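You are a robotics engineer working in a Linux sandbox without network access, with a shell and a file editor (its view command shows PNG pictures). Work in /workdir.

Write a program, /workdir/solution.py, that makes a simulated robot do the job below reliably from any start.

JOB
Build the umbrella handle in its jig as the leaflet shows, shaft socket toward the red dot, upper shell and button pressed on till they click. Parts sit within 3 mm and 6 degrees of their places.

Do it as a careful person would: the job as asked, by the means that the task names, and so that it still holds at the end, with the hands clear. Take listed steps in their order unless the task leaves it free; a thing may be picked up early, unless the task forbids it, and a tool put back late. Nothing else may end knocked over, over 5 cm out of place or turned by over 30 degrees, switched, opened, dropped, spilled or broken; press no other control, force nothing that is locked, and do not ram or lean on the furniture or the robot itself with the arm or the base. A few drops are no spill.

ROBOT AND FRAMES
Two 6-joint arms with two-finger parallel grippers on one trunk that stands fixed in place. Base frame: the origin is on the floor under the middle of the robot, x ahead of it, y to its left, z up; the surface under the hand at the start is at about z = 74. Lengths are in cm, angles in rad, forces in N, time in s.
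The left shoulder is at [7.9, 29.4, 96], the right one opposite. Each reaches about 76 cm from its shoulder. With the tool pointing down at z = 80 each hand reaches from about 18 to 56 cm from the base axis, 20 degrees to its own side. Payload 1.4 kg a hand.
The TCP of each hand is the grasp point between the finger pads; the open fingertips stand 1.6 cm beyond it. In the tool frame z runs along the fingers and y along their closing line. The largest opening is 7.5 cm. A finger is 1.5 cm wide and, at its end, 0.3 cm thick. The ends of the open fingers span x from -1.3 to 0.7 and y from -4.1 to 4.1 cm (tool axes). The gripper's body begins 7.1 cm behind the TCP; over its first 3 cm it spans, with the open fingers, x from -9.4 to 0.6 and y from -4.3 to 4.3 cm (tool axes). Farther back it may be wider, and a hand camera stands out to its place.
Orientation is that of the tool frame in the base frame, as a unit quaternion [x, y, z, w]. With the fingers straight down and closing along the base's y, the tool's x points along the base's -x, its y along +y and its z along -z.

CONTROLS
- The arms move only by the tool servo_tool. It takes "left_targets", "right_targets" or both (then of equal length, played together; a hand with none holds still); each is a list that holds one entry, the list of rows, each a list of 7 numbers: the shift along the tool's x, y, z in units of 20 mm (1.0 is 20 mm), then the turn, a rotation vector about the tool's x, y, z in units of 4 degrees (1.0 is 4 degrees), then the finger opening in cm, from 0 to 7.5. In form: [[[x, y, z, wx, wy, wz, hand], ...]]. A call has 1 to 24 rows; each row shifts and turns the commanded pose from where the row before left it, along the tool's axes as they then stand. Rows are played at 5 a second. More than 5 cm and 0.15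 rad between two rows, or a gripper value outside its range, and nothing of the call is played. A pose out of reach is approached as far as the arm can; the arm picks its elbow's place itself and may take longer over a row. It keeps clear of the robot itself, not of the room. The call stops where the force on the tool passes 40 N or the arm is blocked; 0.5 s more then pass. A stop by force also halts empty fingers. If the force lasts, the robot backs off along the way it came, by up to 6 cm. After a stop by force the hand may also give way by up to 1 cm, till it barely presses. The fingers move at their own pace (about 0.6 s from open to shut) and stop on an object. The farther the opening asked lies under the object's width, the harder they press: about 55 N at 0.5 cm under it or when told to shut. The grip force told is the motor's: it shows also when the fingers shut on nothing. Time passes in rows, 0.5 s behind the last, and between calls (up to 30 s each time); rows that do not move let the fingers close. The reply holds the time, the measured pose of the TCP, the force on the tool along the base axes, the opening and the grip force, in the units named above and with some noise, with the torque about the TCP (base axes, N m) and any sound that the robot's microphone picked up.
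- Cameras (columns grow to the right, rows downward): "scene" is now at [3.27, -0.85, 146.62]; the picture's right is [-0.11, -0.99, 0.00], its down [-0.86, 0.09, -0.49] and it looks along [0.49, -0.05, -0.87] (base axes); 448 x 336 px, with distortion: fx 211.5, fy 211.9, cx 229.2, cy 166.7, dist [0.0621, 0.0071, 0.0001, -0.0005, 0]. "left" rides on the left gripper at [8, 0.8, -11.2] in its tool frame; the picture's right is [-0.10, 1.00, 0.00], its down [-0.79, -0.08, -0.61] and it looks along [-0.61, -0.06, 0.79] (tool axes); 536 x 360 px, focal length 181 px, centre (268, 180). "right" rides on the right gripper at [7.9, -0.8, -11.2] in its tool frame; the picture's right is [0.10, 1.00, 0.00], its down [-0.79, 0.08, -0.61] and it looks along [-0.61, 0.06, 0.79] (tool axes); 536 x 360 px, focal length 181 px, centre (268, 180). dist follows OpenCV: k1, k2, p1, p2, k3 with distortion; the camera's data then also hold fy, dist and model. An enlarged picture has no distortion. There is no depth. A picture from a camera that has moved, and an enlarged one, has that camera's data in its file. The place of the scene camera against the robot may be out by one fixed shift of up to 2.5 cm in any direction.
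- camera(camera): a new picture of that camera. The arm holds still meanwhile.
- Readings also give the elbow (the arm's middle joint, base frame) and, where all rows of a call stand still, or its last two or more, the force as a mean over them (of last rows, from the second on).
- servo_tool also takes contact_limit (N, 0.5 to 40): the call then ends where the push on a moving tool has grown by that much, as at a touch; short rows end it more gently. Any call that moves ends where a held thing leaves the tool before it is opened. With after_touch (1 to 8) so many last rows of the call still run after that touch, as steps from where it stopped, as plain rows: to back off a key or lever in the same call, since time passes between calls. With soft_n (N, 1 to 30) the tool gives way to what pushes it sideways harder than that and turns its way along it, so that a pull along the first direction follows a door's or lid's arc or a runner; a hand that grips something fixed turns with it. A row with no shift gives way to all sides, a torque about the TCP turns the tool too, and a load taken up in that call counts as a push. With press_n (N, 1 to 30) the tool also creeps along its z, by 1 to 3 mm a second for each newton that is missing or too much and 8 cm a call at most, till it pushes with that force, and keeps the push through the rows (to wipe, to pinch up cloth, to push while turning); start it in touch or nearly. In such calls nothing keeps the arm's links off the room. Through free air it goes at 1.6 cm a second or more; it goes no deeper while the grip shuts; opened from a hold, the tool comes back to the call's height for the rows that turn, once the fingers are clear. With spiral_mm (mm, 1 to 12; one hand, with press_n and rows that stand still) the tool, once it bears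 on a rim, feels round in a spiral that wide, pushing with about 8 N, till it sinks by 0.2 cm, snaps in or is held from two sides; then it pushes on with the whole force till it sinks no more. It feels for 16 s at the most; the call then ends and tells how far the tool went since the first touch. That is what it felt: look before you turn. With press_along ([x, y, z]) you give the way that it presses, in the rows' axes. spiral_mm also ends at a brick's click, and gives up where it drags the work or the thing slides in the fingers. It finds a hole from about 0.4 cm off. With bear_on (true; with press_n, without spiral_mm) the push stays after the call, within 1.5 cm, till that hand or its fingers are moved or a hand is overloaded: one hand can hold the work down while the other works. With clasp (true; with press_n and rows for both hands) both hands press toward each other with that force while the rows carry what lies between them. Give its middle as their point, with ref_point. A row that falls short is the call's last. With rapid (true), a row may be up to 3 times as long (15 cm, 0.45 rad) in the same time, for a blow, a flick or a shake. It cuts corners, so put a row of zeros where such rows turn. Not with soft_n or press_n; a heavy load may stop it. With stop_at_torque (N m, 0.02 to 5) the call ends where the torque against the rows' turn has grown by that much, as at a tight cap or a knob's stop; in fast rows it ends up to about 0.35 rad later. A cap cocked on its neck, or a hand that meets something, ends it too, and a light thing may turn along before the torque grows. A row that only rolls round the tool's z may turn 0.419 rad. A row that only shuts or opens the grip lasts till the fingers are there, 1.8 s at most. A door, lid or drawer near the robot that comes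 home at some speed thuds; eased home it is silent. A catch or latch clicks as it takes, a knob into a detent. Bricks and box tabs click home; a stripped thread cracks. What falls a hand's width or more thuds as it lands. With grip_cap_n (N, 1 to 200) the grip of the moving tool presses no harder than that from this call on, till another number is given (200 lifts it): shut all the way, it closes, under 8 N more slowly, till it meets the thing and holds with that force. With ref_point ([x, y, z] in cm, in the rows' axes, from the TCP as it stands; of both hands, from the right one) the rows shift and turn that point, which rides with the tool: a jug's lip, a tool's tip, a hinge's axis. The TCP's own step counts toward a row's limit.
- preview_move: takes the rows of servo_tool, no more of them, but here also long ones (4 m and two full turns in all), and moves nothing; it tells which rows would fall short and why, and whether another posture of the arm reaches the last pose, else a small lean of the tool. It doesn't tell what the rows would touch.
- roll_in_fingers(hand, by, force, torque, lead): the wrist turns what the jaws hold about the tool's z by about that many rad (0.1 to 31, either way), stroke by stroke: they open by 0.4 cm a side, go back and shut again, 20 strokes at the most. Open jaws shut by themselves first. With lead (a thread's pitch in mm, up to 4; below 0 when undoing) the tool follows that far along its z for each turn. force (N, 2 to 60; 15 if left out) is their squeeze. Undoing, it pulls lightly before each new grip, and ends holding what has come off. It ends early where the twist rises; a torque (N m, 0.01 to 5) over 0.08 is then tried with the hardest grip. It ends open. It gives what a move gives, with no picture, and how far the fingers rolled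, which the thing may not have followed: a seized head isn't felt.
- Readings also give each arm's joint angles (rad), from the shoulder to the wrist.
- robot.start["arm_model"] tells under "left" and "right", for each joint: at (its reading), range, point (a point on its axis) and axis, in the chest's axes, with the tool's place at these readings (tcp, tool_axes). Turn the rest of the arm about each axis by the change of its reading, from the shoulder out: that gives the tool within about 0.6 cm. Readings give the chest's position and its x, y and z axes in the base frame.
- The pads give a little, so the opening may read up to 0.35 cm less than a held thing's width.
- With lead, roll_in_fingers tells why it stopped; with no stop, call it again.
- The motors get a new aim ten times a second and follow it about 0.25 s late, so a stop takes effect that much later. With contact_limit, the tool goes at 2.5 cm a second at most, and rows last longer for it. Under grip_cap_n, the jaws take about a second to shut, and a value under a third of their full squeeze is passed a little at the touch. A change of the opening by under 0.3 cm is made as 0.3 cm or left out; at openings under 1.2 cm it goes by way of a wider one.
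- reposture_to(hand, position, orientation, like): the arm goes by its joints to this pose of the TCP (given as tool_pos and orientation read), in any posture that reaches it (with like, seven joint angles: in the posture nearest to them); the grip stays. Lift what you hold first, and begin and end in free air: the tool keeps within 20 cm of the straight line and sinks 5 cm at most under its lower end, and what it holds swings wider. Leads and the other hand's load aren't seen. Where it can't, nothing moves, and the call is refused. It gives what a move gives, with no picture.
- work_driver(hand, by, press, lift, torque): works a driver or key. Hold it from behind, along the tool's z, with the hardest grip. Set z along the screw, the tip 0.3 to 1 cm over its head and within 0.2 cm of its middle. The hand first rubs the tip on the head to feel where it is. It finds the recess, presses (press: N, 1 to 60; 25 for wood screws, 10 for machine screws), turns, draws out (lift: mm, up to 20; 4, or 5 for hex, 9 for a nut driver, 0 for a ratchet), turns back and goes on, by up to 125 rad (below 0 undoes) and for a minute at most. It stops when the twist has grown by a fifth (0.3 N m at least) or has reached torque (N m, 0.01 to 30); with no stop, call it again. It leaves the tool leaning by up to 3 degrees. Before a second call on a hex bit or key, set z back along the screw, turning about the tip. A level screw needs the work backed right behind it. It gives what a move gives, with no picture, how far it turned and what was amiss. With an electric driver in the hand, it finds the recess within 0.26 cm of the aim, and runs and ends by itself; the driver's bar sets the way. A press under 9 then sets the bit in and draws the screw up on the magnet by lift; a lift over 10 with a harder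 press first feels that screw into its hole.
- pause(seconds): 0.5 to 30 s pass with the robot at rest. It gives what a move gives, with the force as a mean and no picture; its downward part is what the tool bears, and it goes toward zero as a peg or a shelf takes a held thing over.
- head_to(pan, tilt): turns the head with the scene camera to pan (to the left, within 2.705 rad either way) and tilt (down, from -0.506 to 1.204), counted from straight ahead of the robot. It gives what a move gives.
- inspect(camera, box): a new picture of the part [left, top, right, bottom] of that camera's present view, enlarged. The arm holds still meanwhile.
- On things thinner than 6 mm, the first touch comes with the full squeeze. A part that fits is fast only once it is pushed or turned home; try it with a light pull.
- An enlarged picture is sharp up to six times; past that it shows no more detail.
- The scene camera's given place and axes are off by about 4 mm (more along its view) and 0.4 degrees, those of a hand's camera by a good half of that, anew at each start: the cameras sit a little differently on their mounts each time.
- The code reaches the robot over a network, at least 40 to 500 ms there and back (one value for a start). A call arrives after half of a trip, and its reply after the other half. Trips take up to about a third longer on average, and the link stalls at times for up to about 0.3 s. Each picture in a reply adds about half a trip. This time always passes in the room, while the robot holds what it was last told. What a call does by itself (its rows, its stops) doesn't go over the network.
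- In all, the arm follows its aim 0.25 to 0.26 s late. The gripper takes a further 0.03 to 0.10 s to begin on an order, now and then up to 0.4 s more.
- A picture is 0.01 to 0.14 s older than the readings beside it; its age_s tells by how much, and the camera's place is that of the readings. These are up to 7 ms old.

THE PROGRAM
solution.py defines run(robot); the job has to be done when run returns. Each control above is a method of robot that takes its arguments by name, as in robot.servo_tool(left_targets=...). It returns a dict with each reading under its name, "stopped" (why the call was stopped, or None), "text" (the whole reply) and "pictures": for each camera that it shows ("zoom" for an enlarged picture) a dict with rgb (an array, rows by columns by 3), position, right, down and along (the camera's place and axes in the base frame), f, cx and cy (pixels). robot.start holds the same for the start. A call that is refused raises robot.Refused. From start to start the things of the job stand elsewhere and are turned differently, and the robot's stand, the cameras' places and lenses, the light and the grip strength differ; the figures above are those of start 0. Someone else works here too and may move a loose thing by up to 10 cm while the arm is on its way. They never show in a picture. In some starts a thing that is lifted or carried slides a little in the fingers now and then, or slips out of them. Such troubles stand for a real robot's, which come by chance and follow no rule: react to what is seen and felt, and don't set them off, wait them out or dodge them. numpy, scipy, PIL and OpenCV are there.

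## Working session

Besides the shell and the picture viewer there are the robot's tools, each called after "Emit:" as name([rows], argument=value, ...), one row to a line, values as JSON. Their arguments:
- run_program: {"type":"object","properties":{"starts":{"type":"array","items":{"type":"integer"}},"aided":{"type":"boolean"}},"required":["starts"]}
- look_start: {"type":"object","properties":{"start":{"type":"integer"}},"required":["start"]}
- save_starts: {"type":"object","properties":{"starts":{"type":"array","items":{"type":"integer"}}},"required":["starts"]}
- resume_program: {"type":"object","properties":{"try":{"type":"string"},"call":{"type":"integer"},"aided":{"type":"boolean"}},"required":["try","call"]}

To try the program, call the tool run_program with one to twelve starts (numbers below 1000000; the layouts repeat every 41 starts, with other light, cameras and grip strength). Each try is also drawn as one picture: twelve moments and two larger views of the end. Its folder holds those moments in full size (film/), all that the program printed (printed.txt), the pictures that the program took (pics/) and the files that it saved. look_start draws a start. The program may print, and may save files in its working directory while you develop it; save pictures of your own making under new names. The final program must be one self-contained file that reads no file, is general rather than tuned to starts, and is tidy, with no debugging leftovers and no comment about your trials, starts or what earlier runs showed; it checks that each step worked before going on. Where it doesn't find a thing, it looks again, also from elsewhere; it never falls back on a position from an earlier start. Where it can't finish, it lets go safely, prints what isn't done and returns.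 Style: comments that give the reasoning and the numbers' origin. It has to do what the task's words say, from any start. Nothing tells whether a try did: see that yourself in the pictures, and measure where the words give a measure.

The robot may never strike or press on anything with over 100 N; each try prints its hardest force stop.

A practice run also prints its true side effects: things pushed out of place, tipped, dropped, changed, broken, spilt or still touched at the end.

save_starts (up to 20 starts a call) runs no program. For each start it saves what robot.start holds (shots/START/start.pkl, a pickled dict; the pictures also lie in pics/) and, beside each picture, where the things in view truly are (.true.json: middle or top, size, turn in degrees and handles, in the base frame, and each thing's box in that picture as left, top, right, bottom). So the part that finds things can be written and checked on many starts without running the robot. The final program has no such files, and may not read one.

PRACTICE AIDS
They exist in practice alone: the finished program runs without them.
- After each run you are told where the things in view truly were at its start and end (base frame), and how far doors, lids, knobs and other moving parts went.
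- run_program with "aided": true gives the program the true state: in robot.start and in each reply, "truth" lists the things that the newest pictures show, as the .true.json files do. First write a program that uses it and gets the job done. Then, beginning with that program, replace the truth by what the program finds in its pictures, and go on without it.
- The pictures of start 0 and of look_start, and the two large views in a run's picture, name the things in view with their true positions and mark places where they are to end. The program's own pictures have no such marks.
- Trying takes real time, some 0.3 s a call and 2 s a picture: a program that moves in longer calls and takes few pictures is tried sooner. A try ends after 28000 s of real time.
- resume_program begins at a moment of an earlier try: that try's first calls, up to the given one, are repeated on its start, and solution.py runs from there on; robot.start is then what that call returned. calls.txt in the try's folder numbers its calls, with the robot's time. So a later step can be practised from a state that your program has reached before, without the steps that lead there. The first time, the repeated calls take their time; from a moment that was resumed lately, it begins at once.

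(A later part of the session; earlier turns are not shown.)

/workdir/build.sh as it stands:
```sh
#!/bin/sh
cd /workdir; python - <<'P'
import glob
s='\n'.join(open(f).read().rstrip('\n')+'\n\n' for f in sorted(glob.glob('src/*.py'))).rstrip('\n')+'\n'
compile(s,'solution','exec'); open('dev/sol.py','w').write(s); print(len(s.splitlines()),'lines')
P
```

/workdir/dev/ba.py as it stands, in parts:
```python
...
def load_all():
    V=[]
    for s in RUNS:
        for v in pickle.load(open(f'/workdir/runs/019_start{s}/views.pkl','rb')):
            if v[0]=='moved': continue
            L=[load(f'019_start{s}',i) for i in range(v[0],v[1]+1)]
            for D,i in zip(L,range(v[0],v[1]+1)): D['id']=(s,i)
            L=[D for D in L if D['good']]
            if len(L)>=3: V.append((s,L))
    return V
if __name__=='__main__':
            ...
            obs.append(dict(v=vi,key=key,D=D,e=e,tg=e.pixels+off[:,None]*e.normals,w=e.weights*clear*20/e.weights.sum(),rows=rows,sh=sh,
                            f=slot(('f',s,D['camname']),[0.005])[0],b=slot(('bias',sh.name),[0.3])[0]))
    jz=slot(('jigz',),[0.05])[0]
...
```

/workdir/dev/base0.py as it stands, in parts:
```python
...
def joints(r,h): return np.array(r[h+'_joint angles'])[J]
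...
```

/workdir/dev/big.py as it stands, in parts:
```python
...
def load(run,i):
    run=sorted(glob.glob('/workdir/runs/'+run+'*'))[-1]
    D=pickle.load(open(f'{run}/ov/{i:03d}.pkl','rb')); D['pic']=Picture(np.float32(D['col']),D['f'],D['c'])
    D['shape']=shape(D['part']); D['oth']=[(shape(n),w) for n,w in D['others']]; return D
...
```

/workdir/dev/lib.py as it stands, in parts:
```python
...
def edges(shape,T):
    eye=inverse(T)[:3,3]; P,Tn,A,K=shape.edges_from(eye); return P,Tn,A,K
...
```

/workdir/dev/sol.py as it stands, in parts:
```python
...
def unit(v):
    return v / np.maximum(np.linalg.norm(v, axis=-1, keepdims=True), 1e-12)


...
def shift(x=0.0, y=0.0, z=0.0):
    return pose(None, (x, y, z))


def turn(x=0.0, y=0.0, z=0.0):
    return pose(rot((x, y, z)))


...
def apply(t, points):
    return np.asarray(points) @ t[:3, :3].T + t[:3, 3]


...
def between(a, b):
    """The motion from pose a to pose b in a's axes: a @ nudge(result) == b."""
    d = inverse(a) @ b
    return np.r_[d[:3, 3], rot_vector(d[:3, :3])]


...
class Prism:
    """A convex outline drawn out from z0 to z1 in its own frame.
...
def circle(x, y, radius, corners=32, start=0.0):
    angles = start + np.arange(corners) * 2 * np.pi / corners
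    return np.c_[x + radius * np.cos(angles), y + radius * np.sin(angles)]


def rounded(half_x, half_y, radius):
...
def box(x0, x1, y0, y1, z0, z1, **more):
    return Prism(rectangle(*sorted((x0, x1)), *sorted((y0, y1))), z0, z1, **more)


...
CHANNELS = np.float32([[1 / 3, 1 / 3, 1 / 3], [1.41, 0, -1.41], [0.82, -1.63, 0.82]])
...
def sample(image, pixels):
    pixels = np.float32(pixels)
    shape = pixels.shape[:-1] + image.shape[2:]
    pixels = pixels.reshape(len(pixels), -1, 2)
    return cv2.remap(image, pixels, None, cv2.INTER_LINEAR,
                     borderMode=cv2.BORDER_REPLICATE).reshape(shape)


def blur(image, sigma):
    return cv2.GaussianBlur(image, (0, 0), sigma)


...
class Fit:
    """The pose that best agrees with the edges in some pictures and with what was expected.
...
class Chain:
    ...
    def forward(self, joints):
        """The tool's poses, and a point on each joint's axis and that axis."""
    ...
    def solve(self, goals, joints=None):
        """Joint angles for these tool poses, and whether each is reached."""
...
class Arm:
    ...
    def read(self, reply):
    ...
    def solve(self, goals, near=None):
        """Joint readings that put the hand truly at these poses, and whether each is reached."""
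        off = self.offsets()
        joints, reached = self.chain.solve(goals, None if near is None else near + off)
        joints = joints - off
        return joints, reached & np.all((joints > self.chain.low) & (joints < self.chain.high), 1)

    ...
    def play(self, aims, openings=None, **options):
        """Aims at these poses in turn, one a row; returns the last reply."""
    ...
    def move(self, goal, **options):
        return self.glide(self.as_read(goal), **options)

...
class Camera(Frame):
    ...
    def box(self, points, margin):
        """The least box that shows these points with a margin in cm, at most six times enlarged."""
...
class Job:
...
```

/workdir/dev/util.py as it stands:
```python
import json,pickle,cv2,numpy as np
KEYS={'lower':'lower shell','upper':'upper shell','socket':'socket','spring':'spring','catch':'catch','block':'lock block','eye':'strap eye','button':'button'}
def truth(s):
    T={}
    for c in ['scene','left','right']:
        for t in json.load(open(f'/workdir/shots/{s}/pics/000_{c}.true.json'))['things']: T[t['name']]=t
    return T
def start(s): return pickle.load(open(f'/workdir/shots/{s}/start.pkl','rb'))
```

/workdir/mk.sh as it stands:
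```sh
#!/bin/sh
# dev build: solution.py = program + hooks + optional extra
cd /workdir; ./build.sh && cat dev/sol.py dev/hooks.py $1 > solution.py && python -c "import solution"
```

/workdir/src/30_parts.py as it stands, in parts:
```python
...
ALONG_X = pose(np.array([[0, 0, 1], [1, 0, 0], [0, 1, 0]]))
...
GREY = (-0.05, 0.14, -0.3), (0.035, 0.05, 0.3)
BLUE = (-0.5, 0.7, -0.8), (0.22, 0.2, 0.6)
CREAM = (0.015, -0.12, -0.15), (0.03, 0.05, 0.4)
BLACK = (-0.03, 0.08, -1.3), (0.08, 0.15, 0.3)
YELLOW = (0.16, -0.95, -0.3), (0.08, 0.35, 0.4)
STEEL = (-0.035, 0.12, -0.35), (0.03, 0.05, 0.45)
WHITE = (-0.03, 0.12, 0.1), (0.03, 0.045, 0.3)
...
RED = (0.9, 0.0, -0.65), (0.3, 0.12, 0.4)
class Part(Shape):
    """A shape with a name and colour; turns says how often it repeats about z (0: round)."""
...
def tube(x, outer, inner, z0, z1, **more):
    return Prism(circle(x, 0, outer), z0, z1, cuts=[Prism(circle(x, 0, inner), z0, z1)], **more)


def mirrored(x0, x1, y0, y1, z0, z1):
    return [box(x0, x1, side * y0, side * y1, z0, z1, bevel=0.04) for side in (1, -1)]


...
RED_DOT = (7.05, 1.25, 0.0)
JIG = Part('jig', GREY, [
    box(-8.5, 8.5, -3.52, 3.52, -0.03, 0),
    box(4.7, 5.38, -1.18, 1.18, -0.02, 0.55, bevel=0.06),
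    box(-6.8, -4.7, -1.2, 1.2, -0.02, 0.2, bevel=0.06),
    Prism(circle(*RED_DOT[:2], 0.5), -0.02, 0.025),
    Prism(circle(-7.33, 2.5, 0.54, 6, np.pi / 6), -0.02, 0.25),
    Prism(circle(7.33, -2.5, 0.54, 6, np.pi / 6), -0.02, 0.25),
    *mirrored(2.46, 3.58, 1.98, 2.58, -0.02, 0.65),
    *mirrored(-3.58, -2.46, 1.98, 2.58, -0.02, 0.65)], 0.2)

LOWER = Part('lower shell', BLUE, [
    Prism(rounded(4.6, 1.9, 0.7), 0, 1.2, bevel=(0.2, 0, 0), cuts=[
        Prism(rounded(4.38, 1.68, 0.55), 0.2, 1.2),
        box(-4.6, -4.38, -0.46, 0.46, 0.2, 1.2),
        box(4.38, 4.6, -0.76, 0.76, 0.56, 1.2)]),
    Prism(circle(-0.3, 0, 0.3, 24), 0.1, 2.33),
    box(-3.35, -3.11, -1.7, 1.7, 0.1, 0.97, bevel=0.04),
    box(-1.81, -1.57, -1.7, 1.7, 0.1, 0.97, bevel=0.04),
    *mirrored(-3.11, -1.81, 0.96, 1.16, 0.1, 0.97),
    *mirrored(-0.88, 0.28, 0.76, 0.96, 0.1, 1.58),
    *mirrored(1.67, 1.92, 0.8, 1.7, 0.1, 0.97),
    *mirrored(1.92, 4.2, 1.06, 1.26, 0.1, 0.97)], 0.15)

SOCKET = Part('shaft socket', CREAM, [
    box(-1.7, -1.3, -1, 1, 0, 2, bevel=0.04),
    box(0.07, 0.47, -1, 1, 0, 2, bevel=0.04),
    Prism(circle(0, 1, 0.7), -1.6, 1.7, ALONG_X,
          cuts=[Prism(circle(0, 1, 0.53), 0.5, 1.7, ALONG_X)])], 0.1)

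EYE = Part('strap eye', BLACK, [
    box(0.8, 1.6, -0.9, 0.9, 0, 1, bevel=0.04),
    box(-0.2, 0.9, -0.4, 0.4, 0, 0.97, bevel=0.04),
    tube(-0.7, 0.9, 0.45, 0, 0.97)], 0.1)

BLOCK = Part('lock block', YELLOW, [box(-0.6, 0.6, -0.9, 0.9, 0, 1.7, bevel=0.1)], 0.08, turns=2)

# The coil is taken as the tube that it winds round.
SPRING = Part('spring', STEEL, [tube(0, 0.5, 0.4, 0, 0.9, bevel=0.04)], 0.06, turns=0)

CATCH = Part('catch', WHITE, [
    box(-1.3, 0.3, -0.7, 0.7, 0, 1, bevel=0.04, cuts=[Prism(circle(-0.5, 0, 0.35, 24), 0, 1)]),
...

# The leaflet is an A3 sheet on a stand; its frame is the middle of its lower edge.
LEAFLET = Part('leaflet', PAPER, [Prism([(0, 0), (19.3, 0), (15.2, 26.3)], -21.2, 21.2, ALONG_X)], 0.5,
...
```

```bash
cd /workdir/dev; python - <<'P'
import re
s=open('../src/30_parts.py').read()
old=s[s.index("JIG = Part("):s.index("# The leaflet is")]
new='''JIG = Part('jig', GREY, [
    box(-8.48, 8.48, -3.54, 3.54, -0.06, -0.03),
    box(4.68, 5.4, -1.2, 1.2, -0.05, 0.57, bevel=0.06),
    box(-6.8, -4.68, -1.2, 1.2, -0.05, 0.2, bevel=0.06),
    Prism(circle(*RED_DOT[:2], 0.5), -0.05, 0.02),
    Prism(circle(-7.33, 2.5, 0.54, 6, np.pi / 6), -0.05, 0.26),
    Prism(circle(7.33, -2.5, 0.54, 6, np.pi / 6), -0.05, 0.26),
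    *mirrored(2.43, 3.59, 1.97, 2.59, -0.05, 0.72),
    *mirrored(-3.59, -2.43, 1.97, 2.59, -0.05, 0.72)], 0.2)

LOWER = Part('lower shell', BLUE, [
    Prism(rounded(4.6, 1.89, 0.7), 0.04, 1.28, bevel=(0.2, 0, 0), cuts=[
        Prism(rounded(4.36, 1.68, 0.55), 0.25, 1.28),
        box(-4.6, -4.36, -0.45, 0.45, 0.25, 1.28),
        box(4.36, 4.6, -0.75, 0.75, 0.6, 1.28)]),
    Prism(circle(-0.3, 0, 0.3, 24), 0.1, 2.33),
    box(-3.35, -3.1, -1.7, 1.7, 0.1, 1.05, bevel=0.04),
    box(-1.82, -1.57, -1.7, 1.7, 0.1, 1.05, bevel=0.04),
    *mirrored(-3.1, -1.82, 0.96, 1.15, 0.1, 1.05),
    *mirrored(-0.89, 0.28, 0.76, 0.96, 0.1, 1.63),
    *mirrored(1.66, 1.94, 0.8, 1.7, 0.1, 1.05),
    *mirrored(1.94, 4.19, 1.06, 1.25, 0.1, 1.05)], 0.15)

SOCKET = Part('shaft socket', CREAM, [
    box(-1.69, -1.3, -0.99, 0.99, 0.01, 2, bevel=0.04),
    box(0.06, 0.46, -0.99, 0.99, 0.01, 2, bevel=0.04),
    Prism(circle(0, 1, 0.7), -1.6, 1.69, ALONG_X,
          cuts=[Prism(circle(0, 1, 0.53), 0.5, 1.69, ALONG_X)])], 0.1)

EYE = Part('strap eye', BLACK, [
    box(0.785, 1.575, -0.9, 0.9, 0, 0.97, bevel=0.04),
    box(-0.2, 0.9, -0.4, 0.4, 0, 0.96, bevel=0.04),
    tube(-0.68, 0.9, 0.43, 0, 0.96)], 0.1)

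BLOCK = Part('lock block', YELLOW, [box(-0.6, 0.6, -0.9, 0.9, 0, 1.7, bevel=0.09)], 0.08, turns=2)

# The coil is taken as the tube that it winds round.
SPRING = Part('spring', STEEL, [tube(0, 0.5, 0.405, 0.01, 0.91, bevel=0.04)], 0.06, turns=0)

CATCH = Part('catch', WHITE, [
    box(-1.3, 0.3, -0.7, 0.7, 0.02, 1, bevel=0.04, cuts=[Prism(circle(-0.5, 0, 0.347, 24), 0, 1)]),
    Prism([(0.2, -0.535), (1.29, -0.205), (1.29, 0.205), (0.2, 0.535)], 0.02, 0.99, bevel=0.04)], 0.08)

UPPER = Part('upper shell', BLUE, [
    Prism(rounded(4.59, 1.89, 0.68), 0.06, 1.57, bevel=(0, 0.3, 0), cuts=[
        Prism(rounded(4.37, 1.67, 0.5), 0, 1.37),
        box(4.37, 4.6, -0.74, 0.74, 0, 0.71)]),
    tube(-0.3, 1.21, 0.93, 1.4, 2.0)], 0.15)

BUTTON = Part('button', RED, [Prism(circle(0, 0, 0.895), 0, 1.15, bevel=(0.05, 0.1, 0))], 0.08, turns=0)

'''
open('../src/30_parts.py','w').write(s.replace(old,new))
P
../build.sh; cp ba.py ba2.py; python - <<'P'
s=open('/workdir/dev/ba.py').read()
s=s.replace("RUNS=[","""GAM=float(sys.argv[1]) if len(sys.argv)>1 else 1
def find_edges(picture, edges, reach, colour=None):
    off,st=sol.find_edges(picture,edges,reach,colour)
    if GAM==1: return off,st
    lin=blur(picture.colours**GAM,0.7)@CHANNELS.T
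    steps=np.arange(-2.5,2.51,0.5); lines=edges.pixels[:,None]+(off[:,None]+steps)[...,None]*edges.normals[:,None]
    along = edges.normals[:, None, ::-1] * (1.5, -1.5)
    tone = sum(sample(lin, lines + side * along) for side in (-1, 0, 1)) / 3
    slope = np.linalg.norm(tone[:, 3:] - tone[:, :-3], axis=2); places=(steps[3:] + steps[:-3])[1:-1] / 2
    best=slope[:,1:-1].argmax(1); each=np.arange(len(best)); b,a,c=(slope[each,best+i] for i in range(3))
    return off+places[best]+np.clip(0.25*(b-c)/np.minimum(b-2*a+c,-1e-9),-.3,.3),st
RUNS=[""")
open('/workdir/dev/ba.py','w').write(s)
P
python ba.py 1 | tail -15 | cut -c1-700; python ba.py 2.2 | tail -15 | cut -c1-700
```

```text
1641 lines

bias: button -0.359(153); catch +0.046(100); jig +0.121(100); lock block -0.294(96); lower shell -0.045(171); shaft socket +0.131(91); spring -0.206(111); strap eye -0.720(89); upper shell -0.084(132); 
button: p0 round +0.000(2); z=-0.00- +0.000(8); z=1.15+ -0.008(4); 
catch: p0c1 round +0.002(2); p1 slant +0.001(2); x=-1.30- +0.002(3); x=0.30+ -0.002(3); x=1.29+ +0.000(4); y=0.70+ +0.001(2); z=0.02- -0.015(5); z=0.99+ +0.006(5); z=1.00+ -0.004(4); 
f: 0 left +0.001(2); 0 right -0.001(1); 21 left -0.000(1); 21 right -0.001(2); 38 right +0.000(1); 6 left +0.001(2); 6 right -0.001(1); 
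jig: p3 round +0.001(11); p4 slant +0.000(7); p5 slant +0.004(7); x=-2.43+ +0.017(11); x=-3.59- -0.011(11); x=-4.68+ +0.019(14); x=-6.80- +0.003(15); x=-6.86+ +0.024(17); x=-7.80- -0.022(17); x=-8.48- -0.016(9); x=2.43- +0.003(11); x=3.59+ +0.005(11); x=4.68- +0.012(11); x=5.40+ +0.011(11); x=6.86- +0.012(15); x=7.80+ -0.008(16); x=8.48+ -0.004(9); y=1.20+ -0.004(6); y=1.97- +0.013(5); y=2.59+ +0.005(5); y=3.54+ +0.023(4); z=-0.03+ -0.031(15); z=-0.06- +0.019(15); z=0.02+ -0.003(18); z=0.20+ -0.002(19); z=0.26+ +0.009(16); z=0.57+ +0.006(16); z=0.72+ +0.041(15); 
jigz:  +0.003(15); 
lock block: x=-0.60- -0.014(9); x=0.60+ +0.017(9); y=0.90+ +0.004(1); z=-0.00- +0.006(4); z=1.70+ +0.005(4); 
lower shell: p0 round -0.010(6); p0c1 round +0.025(11); p1 round +0.004(4); x=-0.89- +0.004(9); x=-1.57+ -0.014(14); x=-1.82- -0.011(9); x=-3.10+ -0.001(12); x=-3.35- -0.017(8); x=-4.36+ +0.008(16); x=-4.60- -0.009(11); x=0.28+ +0.000(9); x=1.66- +0.003(13); x=1.94+ +0.012(10); x=4.19+ -0.011(12); x=4.36- +0.025(15); x=4.60+ +0.006(9); y=0.45- +0.004(7); y=0.75- +0.001(8); y=0.76- +0.004(6); y=0.80- +0.007(10); y=0.96+ -0.007(5); y=0.96- -0.002(8); y=1.06- +0.000(5); y=1.15+ -0.006(7); y=1.25+ -0.010(5); y=1.68- -0.005(4); y=1.89+ -0.010(5); z=0.04- -0.019(9); z=0.60+ +0.071(13); z=1.05+ +0.024(8); z=1.28+ +0.046(8); z=1.63+ +0.021(12); z=2.33+ +0.005(20); 
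shaft socket: p2 round +0.005(2); p2c1 round -0.016(12); x=-1.30+ +0.001(13); x=-1.69- -0.001(13); x=0.06- -0.002(13); x=0.46+ -0.007(13); x=1.69+ -0.015(13); y=0.99+ -0.002(2); z=0.01- -0.005(4); z=2.00+ -0.003(3); 
spring: p0 round +0.002(2); p0c1 round -0.006(2); z=0.01- -0.013(5); z=0.91+ +0.008(4); 
strap eye: p2 round +0.003(2); p2c1 round +0.002(2); x=0.79- +0.004(3); x=1.57+ -0.005(3); y=0.40+ +0.005(3); y=0.90+ -0.000(2); z=-0.00- -0.011(5); z=0.96+ -0.005(4); z=0.97+ -0.003(5); 
upper shell: p0 round -0.002(4); p1 round -0.003(3); p1c1 round +0.001(3); x=-4.37+ +0.018(16); x=-4.59- -0.002(5); x=4.37- +0.001(8); x=4.59+ -0.002(7); y=0.74- +0.005(10); y=1.67- +0.007(6); y=1.89+ -0.002(3); z=0.06- -0.011(5); z=1.37- -0.010(7); z=1.57+ +0.011(4); z=2.00+ +0.007(5); 
pos rms 0.022083876359801254
bad [((6, 40), 'lower shell', np.float64(0.46)), ((6, 62), 'spring', np.float64(0.46)), ((0, 62), 'spring', np.float64(0.5)), ((0, 70), 'spring', np.float64(0.47)), ((0, 77), 'upper shell', np.float64(0.03)), ((0, 78), 'lower shell', np.float64(0.5)), ((21, 8), 'lower shell', np.float64(0.49)), ((21, 64), 'spring', np.float64(0.48)), ((21, 75), 'spring', np.float64(0.38))]

bias: button -0.314(151); catch +0.138(100); jig +0.119(100); lock block -0.210(98); lower shell -0.026(173); shaft socket +0.109(92); spring -0.308(114); strap eye -0.609(90); upper shell +0.057(132); 
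button: p0 round +0.003(2); z=-0.00- +0.013(8); z=1.15+ -0.008(4); 
catch: p0c1 round -0.003(2); p1 slant -0.002(2); x=-1.30- -0.002(3); x=0.30+ -0.002(3); x=1.29+ -0.000(4); y=0.70+ -0.002(2); z=0.02- -0.011(5); z=0.99+ +0.008(5); z=1.00+ -0.003(4); 
f: 0 left -0.001(2); 0 right -0.001(1); 21 left -0.000(1); 21 right -0.001(2); 38 right +0.001(1); 6 left +0.002(2); 6 right -0.000(1); 
jig: p3 round -0.000(11); p4 slant -0.001(8); p5 slant +0.004(7); x=-2.43+ +0.017(11); x=-3.59- -0.013(11); x=-4.68+ +0.023(15); x=-6.80- +0.000(15); x=-6.86+ +0.023(17); x=-7.80- -0.023(17); x=-8.48- -0.021(10); x=2.43- +0.001(11); x=3.59+ +0.005(11); x=4.68- +0.010(11); x=5.40+ +0.010(11); x=6.86- +0.011(15); x=7.80+ -0.007(16); x=8.48+ -0.014(9); y=1.20+ -0.004(6); y=1.97- +0.014(5); y=2.59+ +0.005(5); y=3.54+ +0.020(4); z=-0.03+ -0.031(15); z=-0.06- +0.018(15); z=0.02+ +0.004(17); z=0.20+ -0.002(20); z=0.26+ +0.006(16); z=0.57+ +0.004(16); z=0.72+ +0.038(15); 
jigz:  +0.007(15); 
lock block: x=-0.60- -0.007(10); x=0.60+ +0.019(10); y=0.90+ +0.007(2); z=-0.00- +0.006(4); z=1.70+ +0.005(4); 
lower shell: p0 round -0.006(6); p0c1 round +0.024(10); p1 round +0.003(4); x=-0.89- +0.003(9); x=-1.57+ -0.019(13); x=-1.82- -0.017(8); x=-3.10+ -0.009(11); x=-3.35- -0.021(9); x=-4.36+ +0.021(16); x=-4.60- -0.007(11); x=0.28+ +0.004(8); x=1.66- +0.000(12); x=1.94+ +0.011(10); x=4.19+ -0.014(13); x=4.36- +0.021(17); x=4.60+ +0.013(9); y=0.45- +0.007(7); y=0.75- +0.000(8); y=0.76- +0.001(6); y=0.80- +0.005(10); y=0.96+ -0.012(5); y=0.96- -0.006(8); y=1.06- -0.003(6); y=1.15+ -0.012(7); y=1.25+ -0.019(5); y=1.68- -0.007(4); y=1.89+ -0.014(5); z=0.04- -0.018(9); z=0.60+ +0.077(13); z=1.05+ +0.026(8); z=1.28+ +0.058(8); z=1.63+ +0.026(12); z=2.33+ +0.005(21); 
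shaft socket: p2 round +0.005(2); p2c1 round -0.019(12); x=-1.30+ +0.001(13); x=-1.69- -0.001(13); x=0.06- -0.002(13); x=0.46+ -0.007(13); x=1.69+ -0.015(13); y=0.99+ -0.002(2); z=0.01- -0.005(4); z=2.00+ -0.004(3); 
spring: p0 round +0.002(2); p0c1 round -0.009(2); z=0.01- -0.012(5); z=0.91+ +0.006(4); 
strap eye: p2 round +0.003(2); p2c1 round -0.002(2); x=0.79- +0.004(3); x=1.57+ -0.005(3); y=0.40+ +0.003(3); y=0.90+ -0.001(2); z=-0.00- -0.009(5); z=0.96+ -0.006(4); z=0.97+ -0.003(5); 
upper shell: p0 round +0.002(4); p1 round -0.004(3); p1c1 round -0.004(3); x=-4.37+ +0.007(17); x=-4.59- -0.002(5); x=4.37- -0.004(8); x=4.59+ +0.002(7); y=0.74- +0.006(10); y=1.67- +0.001(5); y=1.89+ -0.003(3); z=0.06- -0.008(5); z=1.37- -0.008(8); z=1.57+ +0.015(4); z=2.00+ +0.008(5); 
pos rms 0.021555409184560077
bad [((0, 54), 'spring', np.float64(0.48)), ((0, 70), 'spring', np.float64(0.41)), ((0, 77), 'upper shell', np.float64(0.04)), ((21, 64), 'spring', np.float64(0.44)), ((21, 75), 'spring', np.float64(0.34))]
```

```bash
cd /workdir/dev; python - <<'P'
s=open('../src/30_parts.py').read()
for a,b in [("0.04, 1.28, bevel","0.05, 1.33, bevel"),("0.25, 1.28)","0.3, 1.33)"),("0.6, 1.28)","0.67, 1.33)"),("0.1, 1.05","0.1, 1.08"),("0.1, 1.63","0.1, 1.66"),("rounded(4.6, 1.89, 0.7)","rounded(4.6, 1.88, 0.7)"),("1.06, 1.25","1.06, 1.24"),
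  ("-3.54, 3.54, -0.06, -0.03","-3.56, 3.56, -0.09, -0.06"),("-0.05, 0.72","-0.05, 0.76"),("-0.05, 0.","-0.08, 0."),
  ("box(0.785, 1.575, -0.9, 0.9, 0, 0.97","box(0.785, 1.565, -0.89, 0.89, 0.01, 0.96"),("-0.4, 0.4, 0, 0.96","-0.395, 0.395, 0.01, 0.95"),("tube(-0.68, 0.9, 0.43, 0, 0.96)","tube(-0.68, 0.893, 0.435, 0.01, 0.95)"),
  ("0.895), 0, 1.15","0.89), 0, 1.14")]:
    assert a in s,a
    s=s.replace(a,b)
open('../src/30_parts.py','w').write(s)
s=open('ba.py').read()
s=s.replace("            L=[D for D in L if D['good']]","""            L=[D for D in L if D['good']]
            for D in L:
                if D['id'] in OLD: D['fit']=OLD[D['id']]""").replace("RUNS=[6","OLD=dict(pickle.load(open('/workdir/tmp/ba.pkl','rb')))\nRUNS=[6")
s=s.replace("[0.3])[0]))","[0.3 if len(sys.argv)>2 else 0.001])[0]))")
open('ba.py','w').write(s)
P
../build.sh; python ba.py 1 >/dev/null; python ba.py 1 | tail -13 | cut -c1-800
cat > ev.py <<'P'
from ba import *
import collections
R=collections.defaultdict(list)
for s,L in load_all():
    for D in L:
        W=D['fit']; sh=D['shape']; d=np.linalg.norm(W[:3,3])
        if d>(22 if sh is not JIG else 35): continue
        cov=np.diag([.3,.3,.3,.05,.05,.05])**2
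        f=Fit([(D['pic'],sh,np.eye(4),D['oth'])],W,W,cov,(3,2,2))
        e=apply(f.pose,sh.middle)-apply(W,sh.middle); R[sh.name].append((round(e@unit(W[:3,3]),2),round(np.degrees(np.linalg.norm(between(W,f.pose)[3:])),1),round(f.support,2),round(d)))
for k,v in R.items(): v=np.array(v); print(k,'depth err',v[:,0],'\n   rot',v[:,1],'\n   sup',v[:,2])
P
python ev.py
```

```text
1641 lines
button: p0 round +0.002(1); z=-0.00- -0.073(6); z=1.14+ -0.012(4); 
catch: p0c1 round +0.002(2); p1 slant +0.001(2); x=-1.30- +0.004(3); x=0.30+ -0.003(3); x=1.29+ +0.003(3); y=0.70+ +0.002(1); z=0.02- -0.011(5); z=0.99+ +0.011(5); z=1.00+ -0.002(4); 
f: 0 left -0.000(2); 0 right -0.002(1); 21 left +0.000(1); 21 right +0.000(2); 38 right +0.001(1); 6 left +0.000(2); 6 right -0.000(1); 
jig: p3 round -0.004(11); p4 slant +0.001(7); p5 slant +0.005(7); x=-2.43+ +0.019(10); x=-3.59- -0.011(10); x=-4.68+ +0.019(13); x=-6.80- +0.001(13); x=-6.86+ +0.021(17); x=-7.80- -0.021(16); x=-8.48- -0.012(9); x=2.43- +0.002(10); x=3.59+ +0.005(10); x=4.68- +0.010(11); x=5.40+ +0.012(11); x=6.86- +0.015(15); x=7.80+ -0.008(15); x=8.48+ +0.003(8); y=1.20+ -0.006(5); y=1.97- +0.014(4); y=2.59+ +0.004(4); y=3.56+ +0.009(3); z=-0.06+ -0.021(15); z=-0.09- +0.014(15); z=0.02+ -0.019(18); z=0.20+ +0.102(18); z=0.26+ -0.009(16); z=0.57+ -0.011(16); z=0.76+ -0.006(15); 
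jigz:  +0.032(15); 
lock block: x=-0.60- -0.015(10); x=0.60+ +0.010(10); y=0.90+ -0.000(1); z=-0.00- -0.009(4); z=1.70+ +0.013(4); 
lower shell: p0 round -0.004(5); p0c1 round +0.016(12); p1 round +0.005(4); x=-0.89- +0.005(8); x=-1.57+ +0.002(13); x=-1.82- -0.009(7); x=-3.10+ +0.008(11); x=-3.35- -0.011(8); x=-4.36+ -0.004(15); x=-4.60- -0.013(9); x=0.28+ +0.007(8); x=1.66- +0.010(11); x=1.94+ +0.009(10); x=4.19+ -0.010(11); x=4.36- +0.016(14); x=4.60+ -0.004(8); y=0.45- +0.005(7); y=0.75- +0.001(7); y=0.76- +0.005(6); y=0.80- +0.003(10); y=0.96+ -0.010(5); y=0.96- +0.005(8); y=1.06- +0.005(5); y=1.15+ -0.003(7); y=1.24+ +0.001(5); y=1.68- +0.001(4); y=1.88+ +0.002(3); z=0.05- -0.032(8); z=0.30+ -0.005(18); z=0.67+ +0.024(12); z=1.08+ +0.011(7); z=1.33+ +0.006(7); z=1.66+ +0.019(11); z=2.33+ +0.003(17); 
shaft socket: p2 round +0.006(1); p2c1 round +0.047(9); x=-1.30+ +0.000(13); x=-1.69- +0.003(13); x=0.06- +0.001(13); x=0.46+ -0.006(13); x=1.69+ +0.004(13); y=0.99+ -0.002(1); z=0.01- -0.003(4); z=2.00+ -0.002(3); 
spring: p0 round +0.004(1); p0c1 round -0.016(1); z=0.01- -0.014(4); z=0.91+ +0.004(4); 
strap eye: p2 round -0.002(1); p2c1 round -0.001(2); x=0.79- +0.002(3); x=1.56+ -0.005(2); y=0.40+ +0.003(2); y=0.89+ -0.002(2); z=0.01- -0.029(5); z=0.95+ +0.006(4); z=0.96+ +0.003(5); 
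upper shell: p0 round -0.003(3); p1 round -0.002(3); p1c1 round -0.001(3); x=-4.37+ +0.016(24); x=-4.59- -0.003(4); x=4.37- +0.004(8); x=4.59+ -0.005(6); y=0.74- +0.001(10); y=1.67- +0.054(4); y=1.89+ -0.003(2); z=0.06- -0.022(4); z=1.37- -0.025(7); z=1.57+ +0.019(4); z=2.00+ +0.013(4); 
pos rms 0.02158315857390388
bad [((6, 62), 'spring', np.float64(0.47)), ((38, 77), 'upper shell', np.float64(0.48)), ((0, 62), 'spring', np.float64(0.46)), ((0, 77), 'upper shell', np.float64(0.04)), ((21, 64), 'spring', np.float64(0.43))]
lower shell depth err [ 0.07 -0.02 -0.03  0.03 -0.03  0.    0.16  0.07] 
   rot [0.7 0.2 0.4 0.5 1.  0.7 0.7 0.7] 
   sup [0.77 0.85 0.87 0.81 0.94 0.89 0.77 0.77]
jig depth err [ 0.03  0.01 -0.01 -0.05  0.04  0.04  0.05  0.01  0.05 -0.02 -0.04  0.04  0.01  0.08  0.02  0.02  0.04  0.02 -0.02 -0.03  0.06 -0.13  0.03 -0.08  0.04 -0.08] 
   rot [0.2 0.3 0.4 0.1 0.4 0.5 0.2 0.2 0.2 0.2 0.1 0.2 0.3 0.5 0.3 0.3 0.1 0.4 0.1 0.5 0.1 0.3 0.  0.1 0.1 0.1] 
   sup [0.86 0.88 0.84 0.89 0.99 0.91 0.94 0.92 0.76 0.93 0.9  0.91 0.88 0.93 0.93 0.92 0.93 0.97 0.94 0.96 0.97 0.78 0.86 0.89 0.91 0.85]
shaft socket depth err [-0.06 -0.16 -0.08 -0.02  0.05  0.03 -0.03  0.02 -0.   -0.06  0.03] 
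   rot [0.6 0.3 0.3 0.3 0.3 0.3 0.2 0.3 0.2 0.7 0.3] 
   sup [0.91 0.88 0.93 0.96 0.86 0.98 0.8  0.94 0.96 0.97 0.88]
strap eye depth err [ 0.05  0.11  0.05  0.07 -0.03 -0.    0.05  0.  ] 
   rot [1.5 0.1 1.6 0.3 0.5 0.3 0.9 0.5] 
   sup [0.9  0.91 0.92 0.91 0.91 0.9  0.87 0.85]
spring depth err [-0.15 -0.23 -0.05 -0.08 -0.16  0.03 -0.08  0.05 -0.07  0.08 -0.04  0.18 -0.29] 
   rot [1.8 0.7 1.5 0.8 2.  1.3 0.4 2.9 3.  1.5 1.3 1.  0.9] 
   sup [0.81 0.8  0.75 0.78 0.85 0.66 0.75 0.71 0.82 0.87 0.82 0.89 0.83]
lock block depth err [ 0.03  0.09  0.01  0.08  0.2  -0.01  0.01 -0.03] 
   rot [1.1 0.8 0.3 0.8 1.7 0.3 0.7 0.1] 
   sup [0.98 1.   0.87 1.   0.98 0.89 0.93 0.84]
catch depth err [-0.   -0.06  0.06  0.04 -0.03 -0.04  0.06 -0.03 -0.03] 
   rot [0.7 0.4 0.6 0.7 0.7 0.4 0.6 0.4 0.3] 
   sup [0.93 0.98 0.99 0.95 0.99 0.99 0.94 0.93 0.92]
button depth err [-0.03 -0.05 -0.08  0.11 -0.03  0.04  0.15] 
   rot [2.1 0.8 2.2 1.8 0.8 2.3 1.6] 
   sup [0.95 0.97 0.93 0.84 0.96 0.95 0.94]
upper shell depth err [ 0.03 -0.01  0.04  0.07  0.05  0.    0.02 -0.01] 
   rot [0.5 0.5 0.9 0.2 0.5 0.3 1.5 0.5] 
   sup [0.94 0.86 0.77 0.98 0.96 0.95 0.75 0.82]
```

```bash
cd /workdir; awk '/>> install shaft/,0' runs/018_start6/log.txt | cut -c1-210 | sed 's/  */ /g' | head -75
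```

```text
[ 90 194.9] >> install shaft socket
[ 90 194.9] >> plan shaft socket
[ 90 194.9] >> pick shaft socket left w2 pitch 15 [0. 0. 0.]
[ 90 194.9] >> travel left [30.3 23.6 80.6]
[ 94 204.5] #024 left shaft socket ok sup 0.86 col 0.86 share 1.00 chi 3.5 d 18 off [ 0.404 -0.085 -0.153] [-0. 0. -0.] 
[ 95 206.8] gl l [30.6 23.91 77.95] r-a [-0.02 -0.01 -0.06] dq [ 1 1 1 -3 1 -1] F [-0.08, -0.26, 1.05] gap 3.36 
[ 96 206.8] #025 left shaft socket ok sup 0.91 col 0.84 share 1.00 chi 0.2 d 16 off [-0.01 0.008 -0.021] [-0. -0. 0.] 
[ 97 209.1] gl l [30.62 23.92 76.52] r-a [ 0.02 0. -0.13] dq [ 2 4 1 -7 3 -3] F [-0.04, -0.15, 0.96] gap 3.36 
[ 98 209.1] #026 left shaft socket ok sup 0.92 col 0.79 share 1.00 chi 0.2 d 15 off [-0.014 0.001 -0.008] [0. 0. 0.] 
[ 99 209.1] #027 left shaft socket ok sup 0.89 col 0.78 share 1.00 chi 0.1 d 15 off [ 0.002 -0.001 -0.002] [ 0. -0. 0.] 
[ 100 211.7] servo_tool left {'grip_cap_n': 30} [] pos [29.79, 23.89, 76.3] F [0.49, -0.29, 1.0] gap 1.89 28.5
[ 101 213.7] gl l [30.21 24.03 78.04] r-a [-0.37 0.11 -0.43] dq [ 0 9 13 -14 0 0] F [0.02, -0.28, -1.24] gap 1.89 
[ 102 213.7] #028 left shaft socket ok sup 0.78 col 0.76 share 0.83 chi 0.1 d 15 off [ 0.001 -0.004 -0.009] [-0.1 -0. 0.3] 
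[ 102 213.7] >> place shaft socket left
[ 102 213.7] >> travel left [44.6 2.8 80.6]
[ 106 230.0] #029 left jig ok sup 0.95 col 0.92 share 0.50 chi 1.0 d 14 off [-0.104 -0.139 -0.05 ] [-0.2 0.2 -0.1] 
[ 107 230.0] #030 left shaft socket ok sup 0.79 col 0.64 share 0.83 chi 0.5 d 15 off [-0.028 0.003 0.023] [ 0.2 0.2 -0.2] 
[ 108 230.0] #031 left lower shell ok sup 0.93 col 0.91 share 0.86 chi 0.3 d 14 off [ 0.012 -0.003 -0.005] [-0.1 -0.1 0. ] 
[ 108 230.0] #032 left shaft socket ok sup 0.99 col 0.68 share 0.83 chi 0.0 d 15 off [-0. 0. -0.] [0. 0. 0.] 
[ 108 230.0] watch True rel [-0.136 0.082 2.667] [0.2 0.7 0.1]
[ 109 233.7] gl l [44.7 2.92 78.87] r-a [0.07 0.07 0.02] dq [ 1 -1 2 -2 9 0] F [0.89, -0.34, 0.42] gap 1.89 rel [-0.085 0.07 1.114] [ 0.4 0.4 -0. ]
[ 110 233.7] #033 left lower shell ok sup 0.91 col 0.88 share 0.88 chi 0.2 d 13 off [ 0.003 0.006 -0.01 ] [-0. -0.1 -0. ] 
[ 110 233.7] #034 left shaft socket ok sup 0.97 col 0.55 share 0.83 chi 0.0 d 15 off [-0.002 -0. 0.001] [-0. 0. -0.] 
[ 110 233.7] watch True rel [-0.088 0.065 1.118] [ 0.4 0.5 -0. ]
[ 110 233.7] >> insert shaft socket left
[ 111 235.4] gl l [44.65 2.95 78.81] r-a [ 0.07 0.16 -0.04] dq [ 0 0 2 -1 9 -2] F [1.17, -0.72, 0.16] gap 1.89 rel [-0.122 0.012 1.056] [ 0.3 0.6 -0. ]
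[ 112 236.6] gl l [44.54 2.83 78.8 ] r-a [-0.01 0.13 -0.05] dq [ 1 -2 7 -4 9 0] F [-1.15, 1.49, 0.2] gap 1.89 rel [ 0. -0.09 1.044] [ 0.3 0.6 -0. ]
[ 113 237.8] gl l [44.58 2.87 78.69] r-a [-0.03 0.18 -0.16] dq [ 0 0 7 -5 10 1] F [-1.58, 1.5, -0.34] gap 1.89 rel [-0.046 -0.054 0.931] [0.2 0.7 0.1]
[ 114 239.1] gl l [44.61 2.8 78.64] r-a [-0.03 0.14 -0.21] dq [ 0 1 6 -5 7 -1] F [-2.37, 1.69, 0.34] gap 1.89 rel [ 0.027 -0.028 0.877] [ 0.1 0.6 -0. ]
[ 115 240.3] gl l [44.58 2.84 78.52] r-a [-0.07 0.17 -0.12] dq [ 0 0 5 -1 8 0] F [-0.7, 0.75, 0.54] gap 1.89 rel [-0.018 -0.061 0.765] [0.1 0.7 0. ]
[ 116 241.5] gl l [44.62 2.79 78.34] r-a [-0.07 0.13 -0.1 ] dq [1 0 3 0 8 0] F [-1.07, 1.08, 0.58] gap 1.89 rel [ 0.031 -0.021 0.583] [0.1 0.7 0. ]
[ 117 242.7] gl l [44.68 2.75 78.09] r-a [-0.02 0.07 -0.05] dq [1 0 1 0 7 1] F [-0.93, 0.71, 0.47] gap 1.89 rel [0.072 0.044 0.333] [0.1 0.6 0. ]
[ 118 243.9] gl l [44.64 2.79 77.92] r-a [-0.03 0.06 -0.04] dq [1 0 0 1 5 0] F [1.44, -0.79, 0.42] gap 1.89 rel [0.033 0.002 0.161] [0. 0.5 0. ]
[ 119 243.9] #035 left lower shell ok sup 0.90 col 0.88 share 0.87 chi 1.0 d 12 off [-0.036 0.042 0.001] [ 0. -0.1 0. ] 
[ 119 243.9] #036 left shaft socket ok sup 0.96 col 0.40 share 0.77 chi 0.0 d 15 off [ 0.001 -0.001 -0.001] [-0. 0. -0.] 
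[ 119 243.9] watch True rel [ 0.07 -0.043 0.155] [-0. 0.6 -0. ]
[ 121 248.4] gl l [44.56 2.86 80.61] r-a [-0.07 0.08 -0.77] dq [ 0 18 -1 -4 0 -2] F [0.76, -0.3, -0.79] gap 2.49 
[ 122 248.4] #037 left jig ok sup 0.97 col 0.93 share 0.52 chi 0.5 d 14 off [-0.039 0.027 0.018] [ 0. 0.1 -0. ] 
[ 123 248.4] #038 left lower shell ok sup 0.93 col 0.94 share 0.86 chi 0.4 d 14 off [ 0.017 -0.004 0.003] [-0. -0. -0.] 
[ 123 248.4] #039 left shaft socket ok sup 0.99 col 0.53 share 0.91 chi 0.8 d 17 off [ 0.02 -0.054 0.083] [ 0.1 0.2 -0.3] 
[ 123 248.4] watch True rel [ 0.02 -0.053 0.081] [ 0.1 0.2 -0.2]
[ 123 248.4] CHECKPOINT 2 123
[ 123 248.4] >> install strap eye
[ 123 248.4] >> plan strap eye
[ 123 248.4] >> pick strap eye left w1.8 pitch 20 [0. 0. 0.]
[ 123 248.4] >> travel left [42.3 -8. 79.8]
[ 126 255.6] #040 left strap eye ok sup 0.79 col 0.66 share 1.00 chi 1.1 d 18 off [-0.036 -0.002 -0.253] [-0. 0.3 -0.1] 
[ 127 257.9] gl l [42.35 -8.2 77.08] r-a [ 0.02 -0.11 0.13] dq [ 0 0 -4 2 -5 0] F [0.05, 0.05, 0.78] gap 3.21 
[ 128 257.9] #041 left strap eye ok sup 0.80 col 0.64 share 1.00 chi 0.5 d 16 off [ 0.029 0.05 -0.011] [-0. 0. 0.] 
[ 129 260.0] gl l [42.33 -8.23 76. ] r-a [-0.04 -0.12 0.09] dq [ 0 0 -1 0 -4 0] F [-0.4, 0.66, 0.85] gap 3.21 
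[ 130 260.0] #042 left strap eye ok sup 0.78 col 0.61 share 1.00 chi 0.2 d 15 off [ 0.02 0.014 -0.001] [-0. 0. 0.] 
[ 131 261.6] gl l [42.49 -8.12 75.89] r-a [ 0.07 -0.11 0.16] dq [-1 -2 -1 0 -5 1] F [-0.06, -0.37, 0.35] gap 3.21 
[ 132 263.1] gl l [42.32 -8.22 75.73] r-a [-0.01 -0.21 0.1 ] dq [ 1 0 -3 -1 -5 0] F [0.01, 0.03, 1.84] gap 3.18 
[ 133 263.1] #043 left strap eye ok sup 0.77 col 0.61 share 1.00 chi 0.3 d 15 off [0.019 0.01 0.003] [-0. -0. 0.] 
[ 134 265.4] servo_tool left {'grip_cap_n': 30} [] pos [41.64, -7.55, 75.53] F [-1.12, 1.4, 0.59] gap 1.68 27.9
[ 135 267.6] gl l [42.06 -8.1 76.99] r-a [-0.2 0.12 -0.72] dq [ 0 10 8 -10 -5 0] F [0.86, -0.69, -0.92] gap 1.68 
[ 136 267.6] #044 left strap eye ok sup 0.93 col 0.90 share 0.71 chi 2.7 d 15 off [ 0.041 0.006 -0.022] [-0.3 1.3 1.9] 
[ 136 267.6] >> place strap eye left
[ 136 267.6] >> travel left [44.7 12.9 80. ]
[ 139 278.9] #045 left jig ok sup 0.82 col 0.94 share 0.61 chi 1.4 d 21 off [-0.162 0.115 0.062] [ 0.1 -0. 0.1] 
[ 140 278.9] #046 left strap eye ok sup 0.91 col 0.91 share 0.71 chi 0.0 d 15 off [ 0.001 -0.003 -0.008] [ 0.1 -0. 0.1] 
[ 141 278.9] #047 left lower shell ok sup 0.75 col 0.57 share 0.35 chi 6.0 d 21 off [ 0.002 -0.016 0.071] [ 0.1 0. -0.2] 
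[ 141 278.9] #048 left strap eye ok sup 0.94 col 0.90 share 0.71 chi 0.0 d 15 off [ 0.003 -0. -0.002] [-0. -0. -0.] 
[ 141 278.9] watch True rel [ 0.309 -0.238 2.798] [-0.3 -0.3 0.1]
[ 142 282.2] gl l [44.61 12.71 78.38] r-a [-0.03 -0.23 0.06] dq [ 3 -1 0 -3 -3 6] F [0.59, 0.03, 0.64] gap 1.68 rel [ 0.24 -0.043 1.365] [ 0. -0.3 0.1]
[ 143 282.2] #049 left lower shell ok sup 0.82 col 0.42 share 0.25 chi 1.1 d 20 off [-0.026 0.059 0.022] [ 0. -0.1 0.1] 
[ 143 282.2] #050 left strap eye ok sup 0.96 col 0.91 share 0.71 chi 0.3 d 15 off [ 0.005 -0.001 -0.003] [-0. -0. -0.1] 
[ 143 282.2] watch True rel [ 0.273 -0.098 1.347] [ 0. -0.2 -0.1]
[ 143 282.2] >> insert strap eye left
[ 144 283.9] gl l [44.6 12.92 78.32] r-a [-0.06 -0.19 0.02] dq [ 3 -2 3 -5 -3 5] F [0.55, -0.41, -0.07] gap 1.68 rel [ 0.036 -0.064 1.308] [ 0. -0.2 -0.1]
[ 145 285.1] gl l [44.47 12.97 78.07] r-a [-0.22 -0.16 -0.03] dq [ 3 -1 4 -1 -3 6] F [-1.67, 0.05, 0.47] gap 1.68 rel [-0.025 -0.202 1.047] [-0.3 -0.1 -0. ]
[ 146 286.3] gl l [44.57 13.01 77.92] r-a [-0.25 -0.09 -0.17] dq [ 2 0 8 -6 -2 6] F [-3.1, 0.34, 0.28] gap 1.68 rel [-0.068 -0.098 0.907] [-0.3 -0. 0. ]
[ 147 287.5] gl l [44.61 13. 77.85] r-a [-0.28 -0.05 -0.04] dq [ 1 -3 8 -1 -4 4] F [-1.72, 0.48, 1.25] gap 1.68 rel [-0.057 -0.061 0.836] [-0.4 -0.1 0. ]
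[ 148 288.7] gl l [44.65 12.95 77.84] r-a [-0.27 -0.06 0.14] dq [ 1 -8 10 0 -3 5] F [-1.92, 0.85, 1.77] gap 1.68 rel [-0.006 -0.015 0.82 ] [-0.3 -0.1 0.1]
[ 149 289.9] gl l [44.69 12.98 77.8 ] r-a [-0.23 -0.02 0.31] dq [ 0 -11 7 5 -3 4] F [-1.36, 0.48, 2.53] gap 1.68 rel [-0.037 0.026 0.791] [-0.3 -0.1 0.1]
```

```bash
cd /workdir; python - <<'P'
s=open('src/30_parts.py').read()
for a,b in [("-4.68, -1.2, 1.2, -0.08, 0.2,","-4.68, -1.2, 1.2, -0.08, 0.3,"),("0.89), 0, 1.14, bevel=(0.05, 0.1, 0)","0.89), 0.04, 1.14, bevel=(0.1, 0.1, 0)"),
  ("0.05, 1.33, bevel","0.07, 1.33, bevel"),("0.67, 1.33)","0.68, 1.33)"),("tube(0, 0.5, 0.405, 0.01, 0.91","tube(0, 0.503, 0.415, 0.02, 0.91"),("0.06, 1.57, bevel","0.07, 1.58, bevel"),("circle(0, 1, 0.7), -1.6","circle(0, 1, 0.705), -1.6")]:
    assert a in s,a
    s=s.replace(a,b)
open('src/30_parts.py','w').write(s)
P
cat > dev/x3.py <<'P'
def _custom(robot):
    job=Job(robot); room=job.room; rng=np.random.default_rng(1); log=[]
    arm=job.arms[0]; arm.play([arm.aim]*2)
    for goal in (shift(44,3,88)@turn(z=-0.5)@turn(y=np.pi-0.26), shift(40,25,88)@turn(z=1.0)@turn(y=np.pi)):
        arm.move(goal,pace=2.0)
        q0=arm.chain.solve(arm.aim[None],arm.joints)[0][0]; q=q0.copy(); v=np.zeros(6)
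        for i in range(70):
            flip=rng.random(6)<0.2; v=np.where(flip|(v==0),rng.choice([-1,1],6),v)
            q=q+v*rng.random(6)*0.004*(rng.random(6)<0.85)-0.03*(q-q0)
            aim=arm.chain.forward(q[None])[0][0]
            r=arm.play([aim]*3); log.append((q.copy(),arm.joints.copy(),np.array(r['left_joint angles'])[arm.chain.real],arm.reading.copy(),aim))
    _pk.dump(log,open('hys.pkl','wb')); print(r['left_orientation'],r['left_tool_pos'],r['left_joint angles'])
P
./mk.sh dev/x3.py
```

```text
1641 lines
```

Emit:
run_program(starts=[6,0])

```text
start 6: the program ran to its end; ended at 178 s after 143 calls; force stops 0; side effects: none; picture: runs/020_start6/film.png
truly, at the start (base frame, cm): blue lower shell middle [48.2, 19.2, 75.2], turned -168.0 degrees; cream shaft socket middle [29.7, 23.6, 75.0], turned 55.0 degrees; white catch middle [21.6, -11.8, 74.5], turned 51.0 degrees; yellow lock block middle [34.0, 13.2, 74.8], turned -83.0 degrees; black strap eye middle [42.5, -8.7, 74.5], turned -35.0 degrees; blue upper shell middle [34.7, 4.6, 75.0], turned -76.0 degrees; red button middle [29.4, -5.2, 74.6], turned -159.0 degrees; blue parts box middle [28.0, -31.0, 76.0], turned -86.0 degrees; yellow parts box middle [38.0, -31.0, 76.0], turned -93.0 degrees; green parts box middle [48.0, -31.0, 76.0], turned -88.0 degrees; leaflet middle [65.6, 0.2, 87.3], turned -90.0 degrees
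truly, at the end (base frame, cm): blue lower shell middle [48.2, 19.2, 75.2], turned -168.0 degrees; cream shaft socket middle [29.7, 23.6, 75.0], turned 55.0 degrees; white catch middle [21.6, -11.8, 74.5], turned 51.0 degrees; yellow lock block middle [34.0, 13.2, 74.8], turned -83.0 degrees; black strap eye middle [42.5, -8.7, 74.5], turned -35.0 degrees; blue upper shell middle [34.7, 4.6, 75.0], turned -76.0 degrees; red button middle [29.4, -5.2, 74.6], turned -159.0 degrees; blue parts box middle [28.0, -31.0, 76.0], turned -86.0 degrees; yellow parts box middle [38.0, -31.0, 76.0], turned -93.0 degrees; leaflet middle [65.6, 0.2, 87.3], turned -90.0 degrees; green parts box middle [48.0, -31.0, 76.0], turned -88.0 degrees
[-0.505, 0.862, 0.012, -0.029] [38.88, 25.97, 87.09] [0.002, 0.429, 0.0, 1.751, 1.023, 1.562, 1.061]
calls 143 clock 178 real 169 cpu 2

start 0: the program ran to its end; ended at 176 s after 143 calls; force stops 0; side effects: none; picture: runs/020_start0/film.png
truly, at the start (base frame, cm): blue lower shell middle [39.1, 14.7, 75.2], turned -83.0 degrees; cream shaft socket middle [57.9, -17.4, 75.0], turned -81.0 degrees; steel spring middle [32.9, 13.7, 74.4], turned 82.0 degrees; white catch middle [40.3, 4.7, 74.5], turned 95.0 degrees; yellow lock block middle [41.3, -6.4, 74.8], turned -122.0 degrees; black strap eye middle [48.1, -6.3, 74.5], turned 150.0 degrees; blue upper shell middle [38.1, -15.7, 75.0], turned 112.0 degrees; red button middle [31.6, 1.4, 74.6], turned -105.0 degrees; small brown carton left bottom flap middle [39.0, -51.5, 74.9], turned to 0.0 degrees (shut 90.0, open 0.0); blue parts box middle [38.0, -31.0, 76.0], turned -86.0 degrees; small brown carton front bottom flap middle [38.6, -55.0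, 74.2], turned to 0.0 degrees (shut 90.0, open 0.0); small brown carton left wall middle [48.0, -51.5, 74.9], turned to 2.0 degrees (shut 90.0, open 0.0); yellow parts box middle [48.0, -31.0, 76.0], turned -93.0 degrees; small brown carton back bottom flap middle [38.6, -72.0, 75.2], turned to 0.0 degrees (shut 90.0, open 0.0); small brown carton left top flap middle [57.0, -51.5, 74.9], turned to 0.0 degrees (shut 90.0, open 0.0); small brown carton front top flap middle [57.4, -55.0, 74.2], turned to 0.0 degrees (shut 90.0, open 0.0)
truly, at the end (base frame, cm): blue lower shell middle [39.1, 14.7, 75.2], turned -83.0 degrees; cream shaft socket middle [57.9, -17.4, 75.0], turned -81.0 degrees; steel spring middle [32.9, 13.7, 74.4], turned 82.0 degrees; white catch middle [40.3, 4.7, 74.5], turned 95.0 degrees; yellow lock block middle [41.3, -6.4, 74.8], turned -122.0 degrees; black strap eye middle [48.1, -6.3, 74.5], turned 150.0 degrees; blue upper shell middle [38.1, -15.7, 75.0], turned 112.0 degrees; red button middle [31.6, 1.4, 74.6], turned -105.0 degrees; small brown carton left bottom flap middle [39.0, -51.5, 74.9], turned to 0.0 degrees (shut 90.0, open 0.0); blue parts box middle [38.0, -31.0, 76.0], turned -86.0 degrees; small brown carton front bottom flap middle [38.6, -55.0, 74.2], turned to 0.0 degrees (shut 90.0, open 0.0); small brown carton left wall middle [48.0, -51.5, 74.9], turned to 2.0 degrees (shut 90.0, open 0.0); yellow parts box middle [48.0, -31.0, 76.0], turned -93.0 degrees; leaflet middle [70.9, 6.2, 87.3], turned -89.0 degrees; small brown carton back bottom flap middle [38.6, -72.0, 75.2], turned to 0.0 degrees (shut 90.0, open 0.0); small brown carton left top flap middle [57.0, -51.5, 74.9], turned to 0.0 degrees (shut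 90.0, open 0.0)
truly, parts that move: small brown carton left bottom flap turns from 90 (shut) to 0 (open) degrees: 0 at the start, 0 to 0 on the way, 0 at the end; small brown carton front bottom flap turns from 90 (shut) to 0 (open) degrees: 0 at the start, 0 to 0 on the way, 0 at the end; small brown carton left wall turns from 90 (shut) to 0 (open) degrees: 2 at the start, 2 to 2 on the way, 2 at the end; small brown carton back bottom flap turns from 90 (shut) to 0 (open) degrees: 0 at the start, 0 to 0 on the way, 0 at the end; small brown carton left top flap turns from 90 (shut) to 0 (open) degrees: 0 at the start, 0 to 0 on the way, 0 at the end; small brown carton front top flap turns from 90 (shut) to 0 (open) degrees: 0 at the start, 0 to 0 on the way, 0 at the end
[-0.505, 0.863, 0.01, -0.025] [38.93, 25.58, 87.33] [0.012, 0.421, 0.0, 1.751, 1.023, 1.564, 1.07]
calls 143 clock 176 real 165 cpu 2
```

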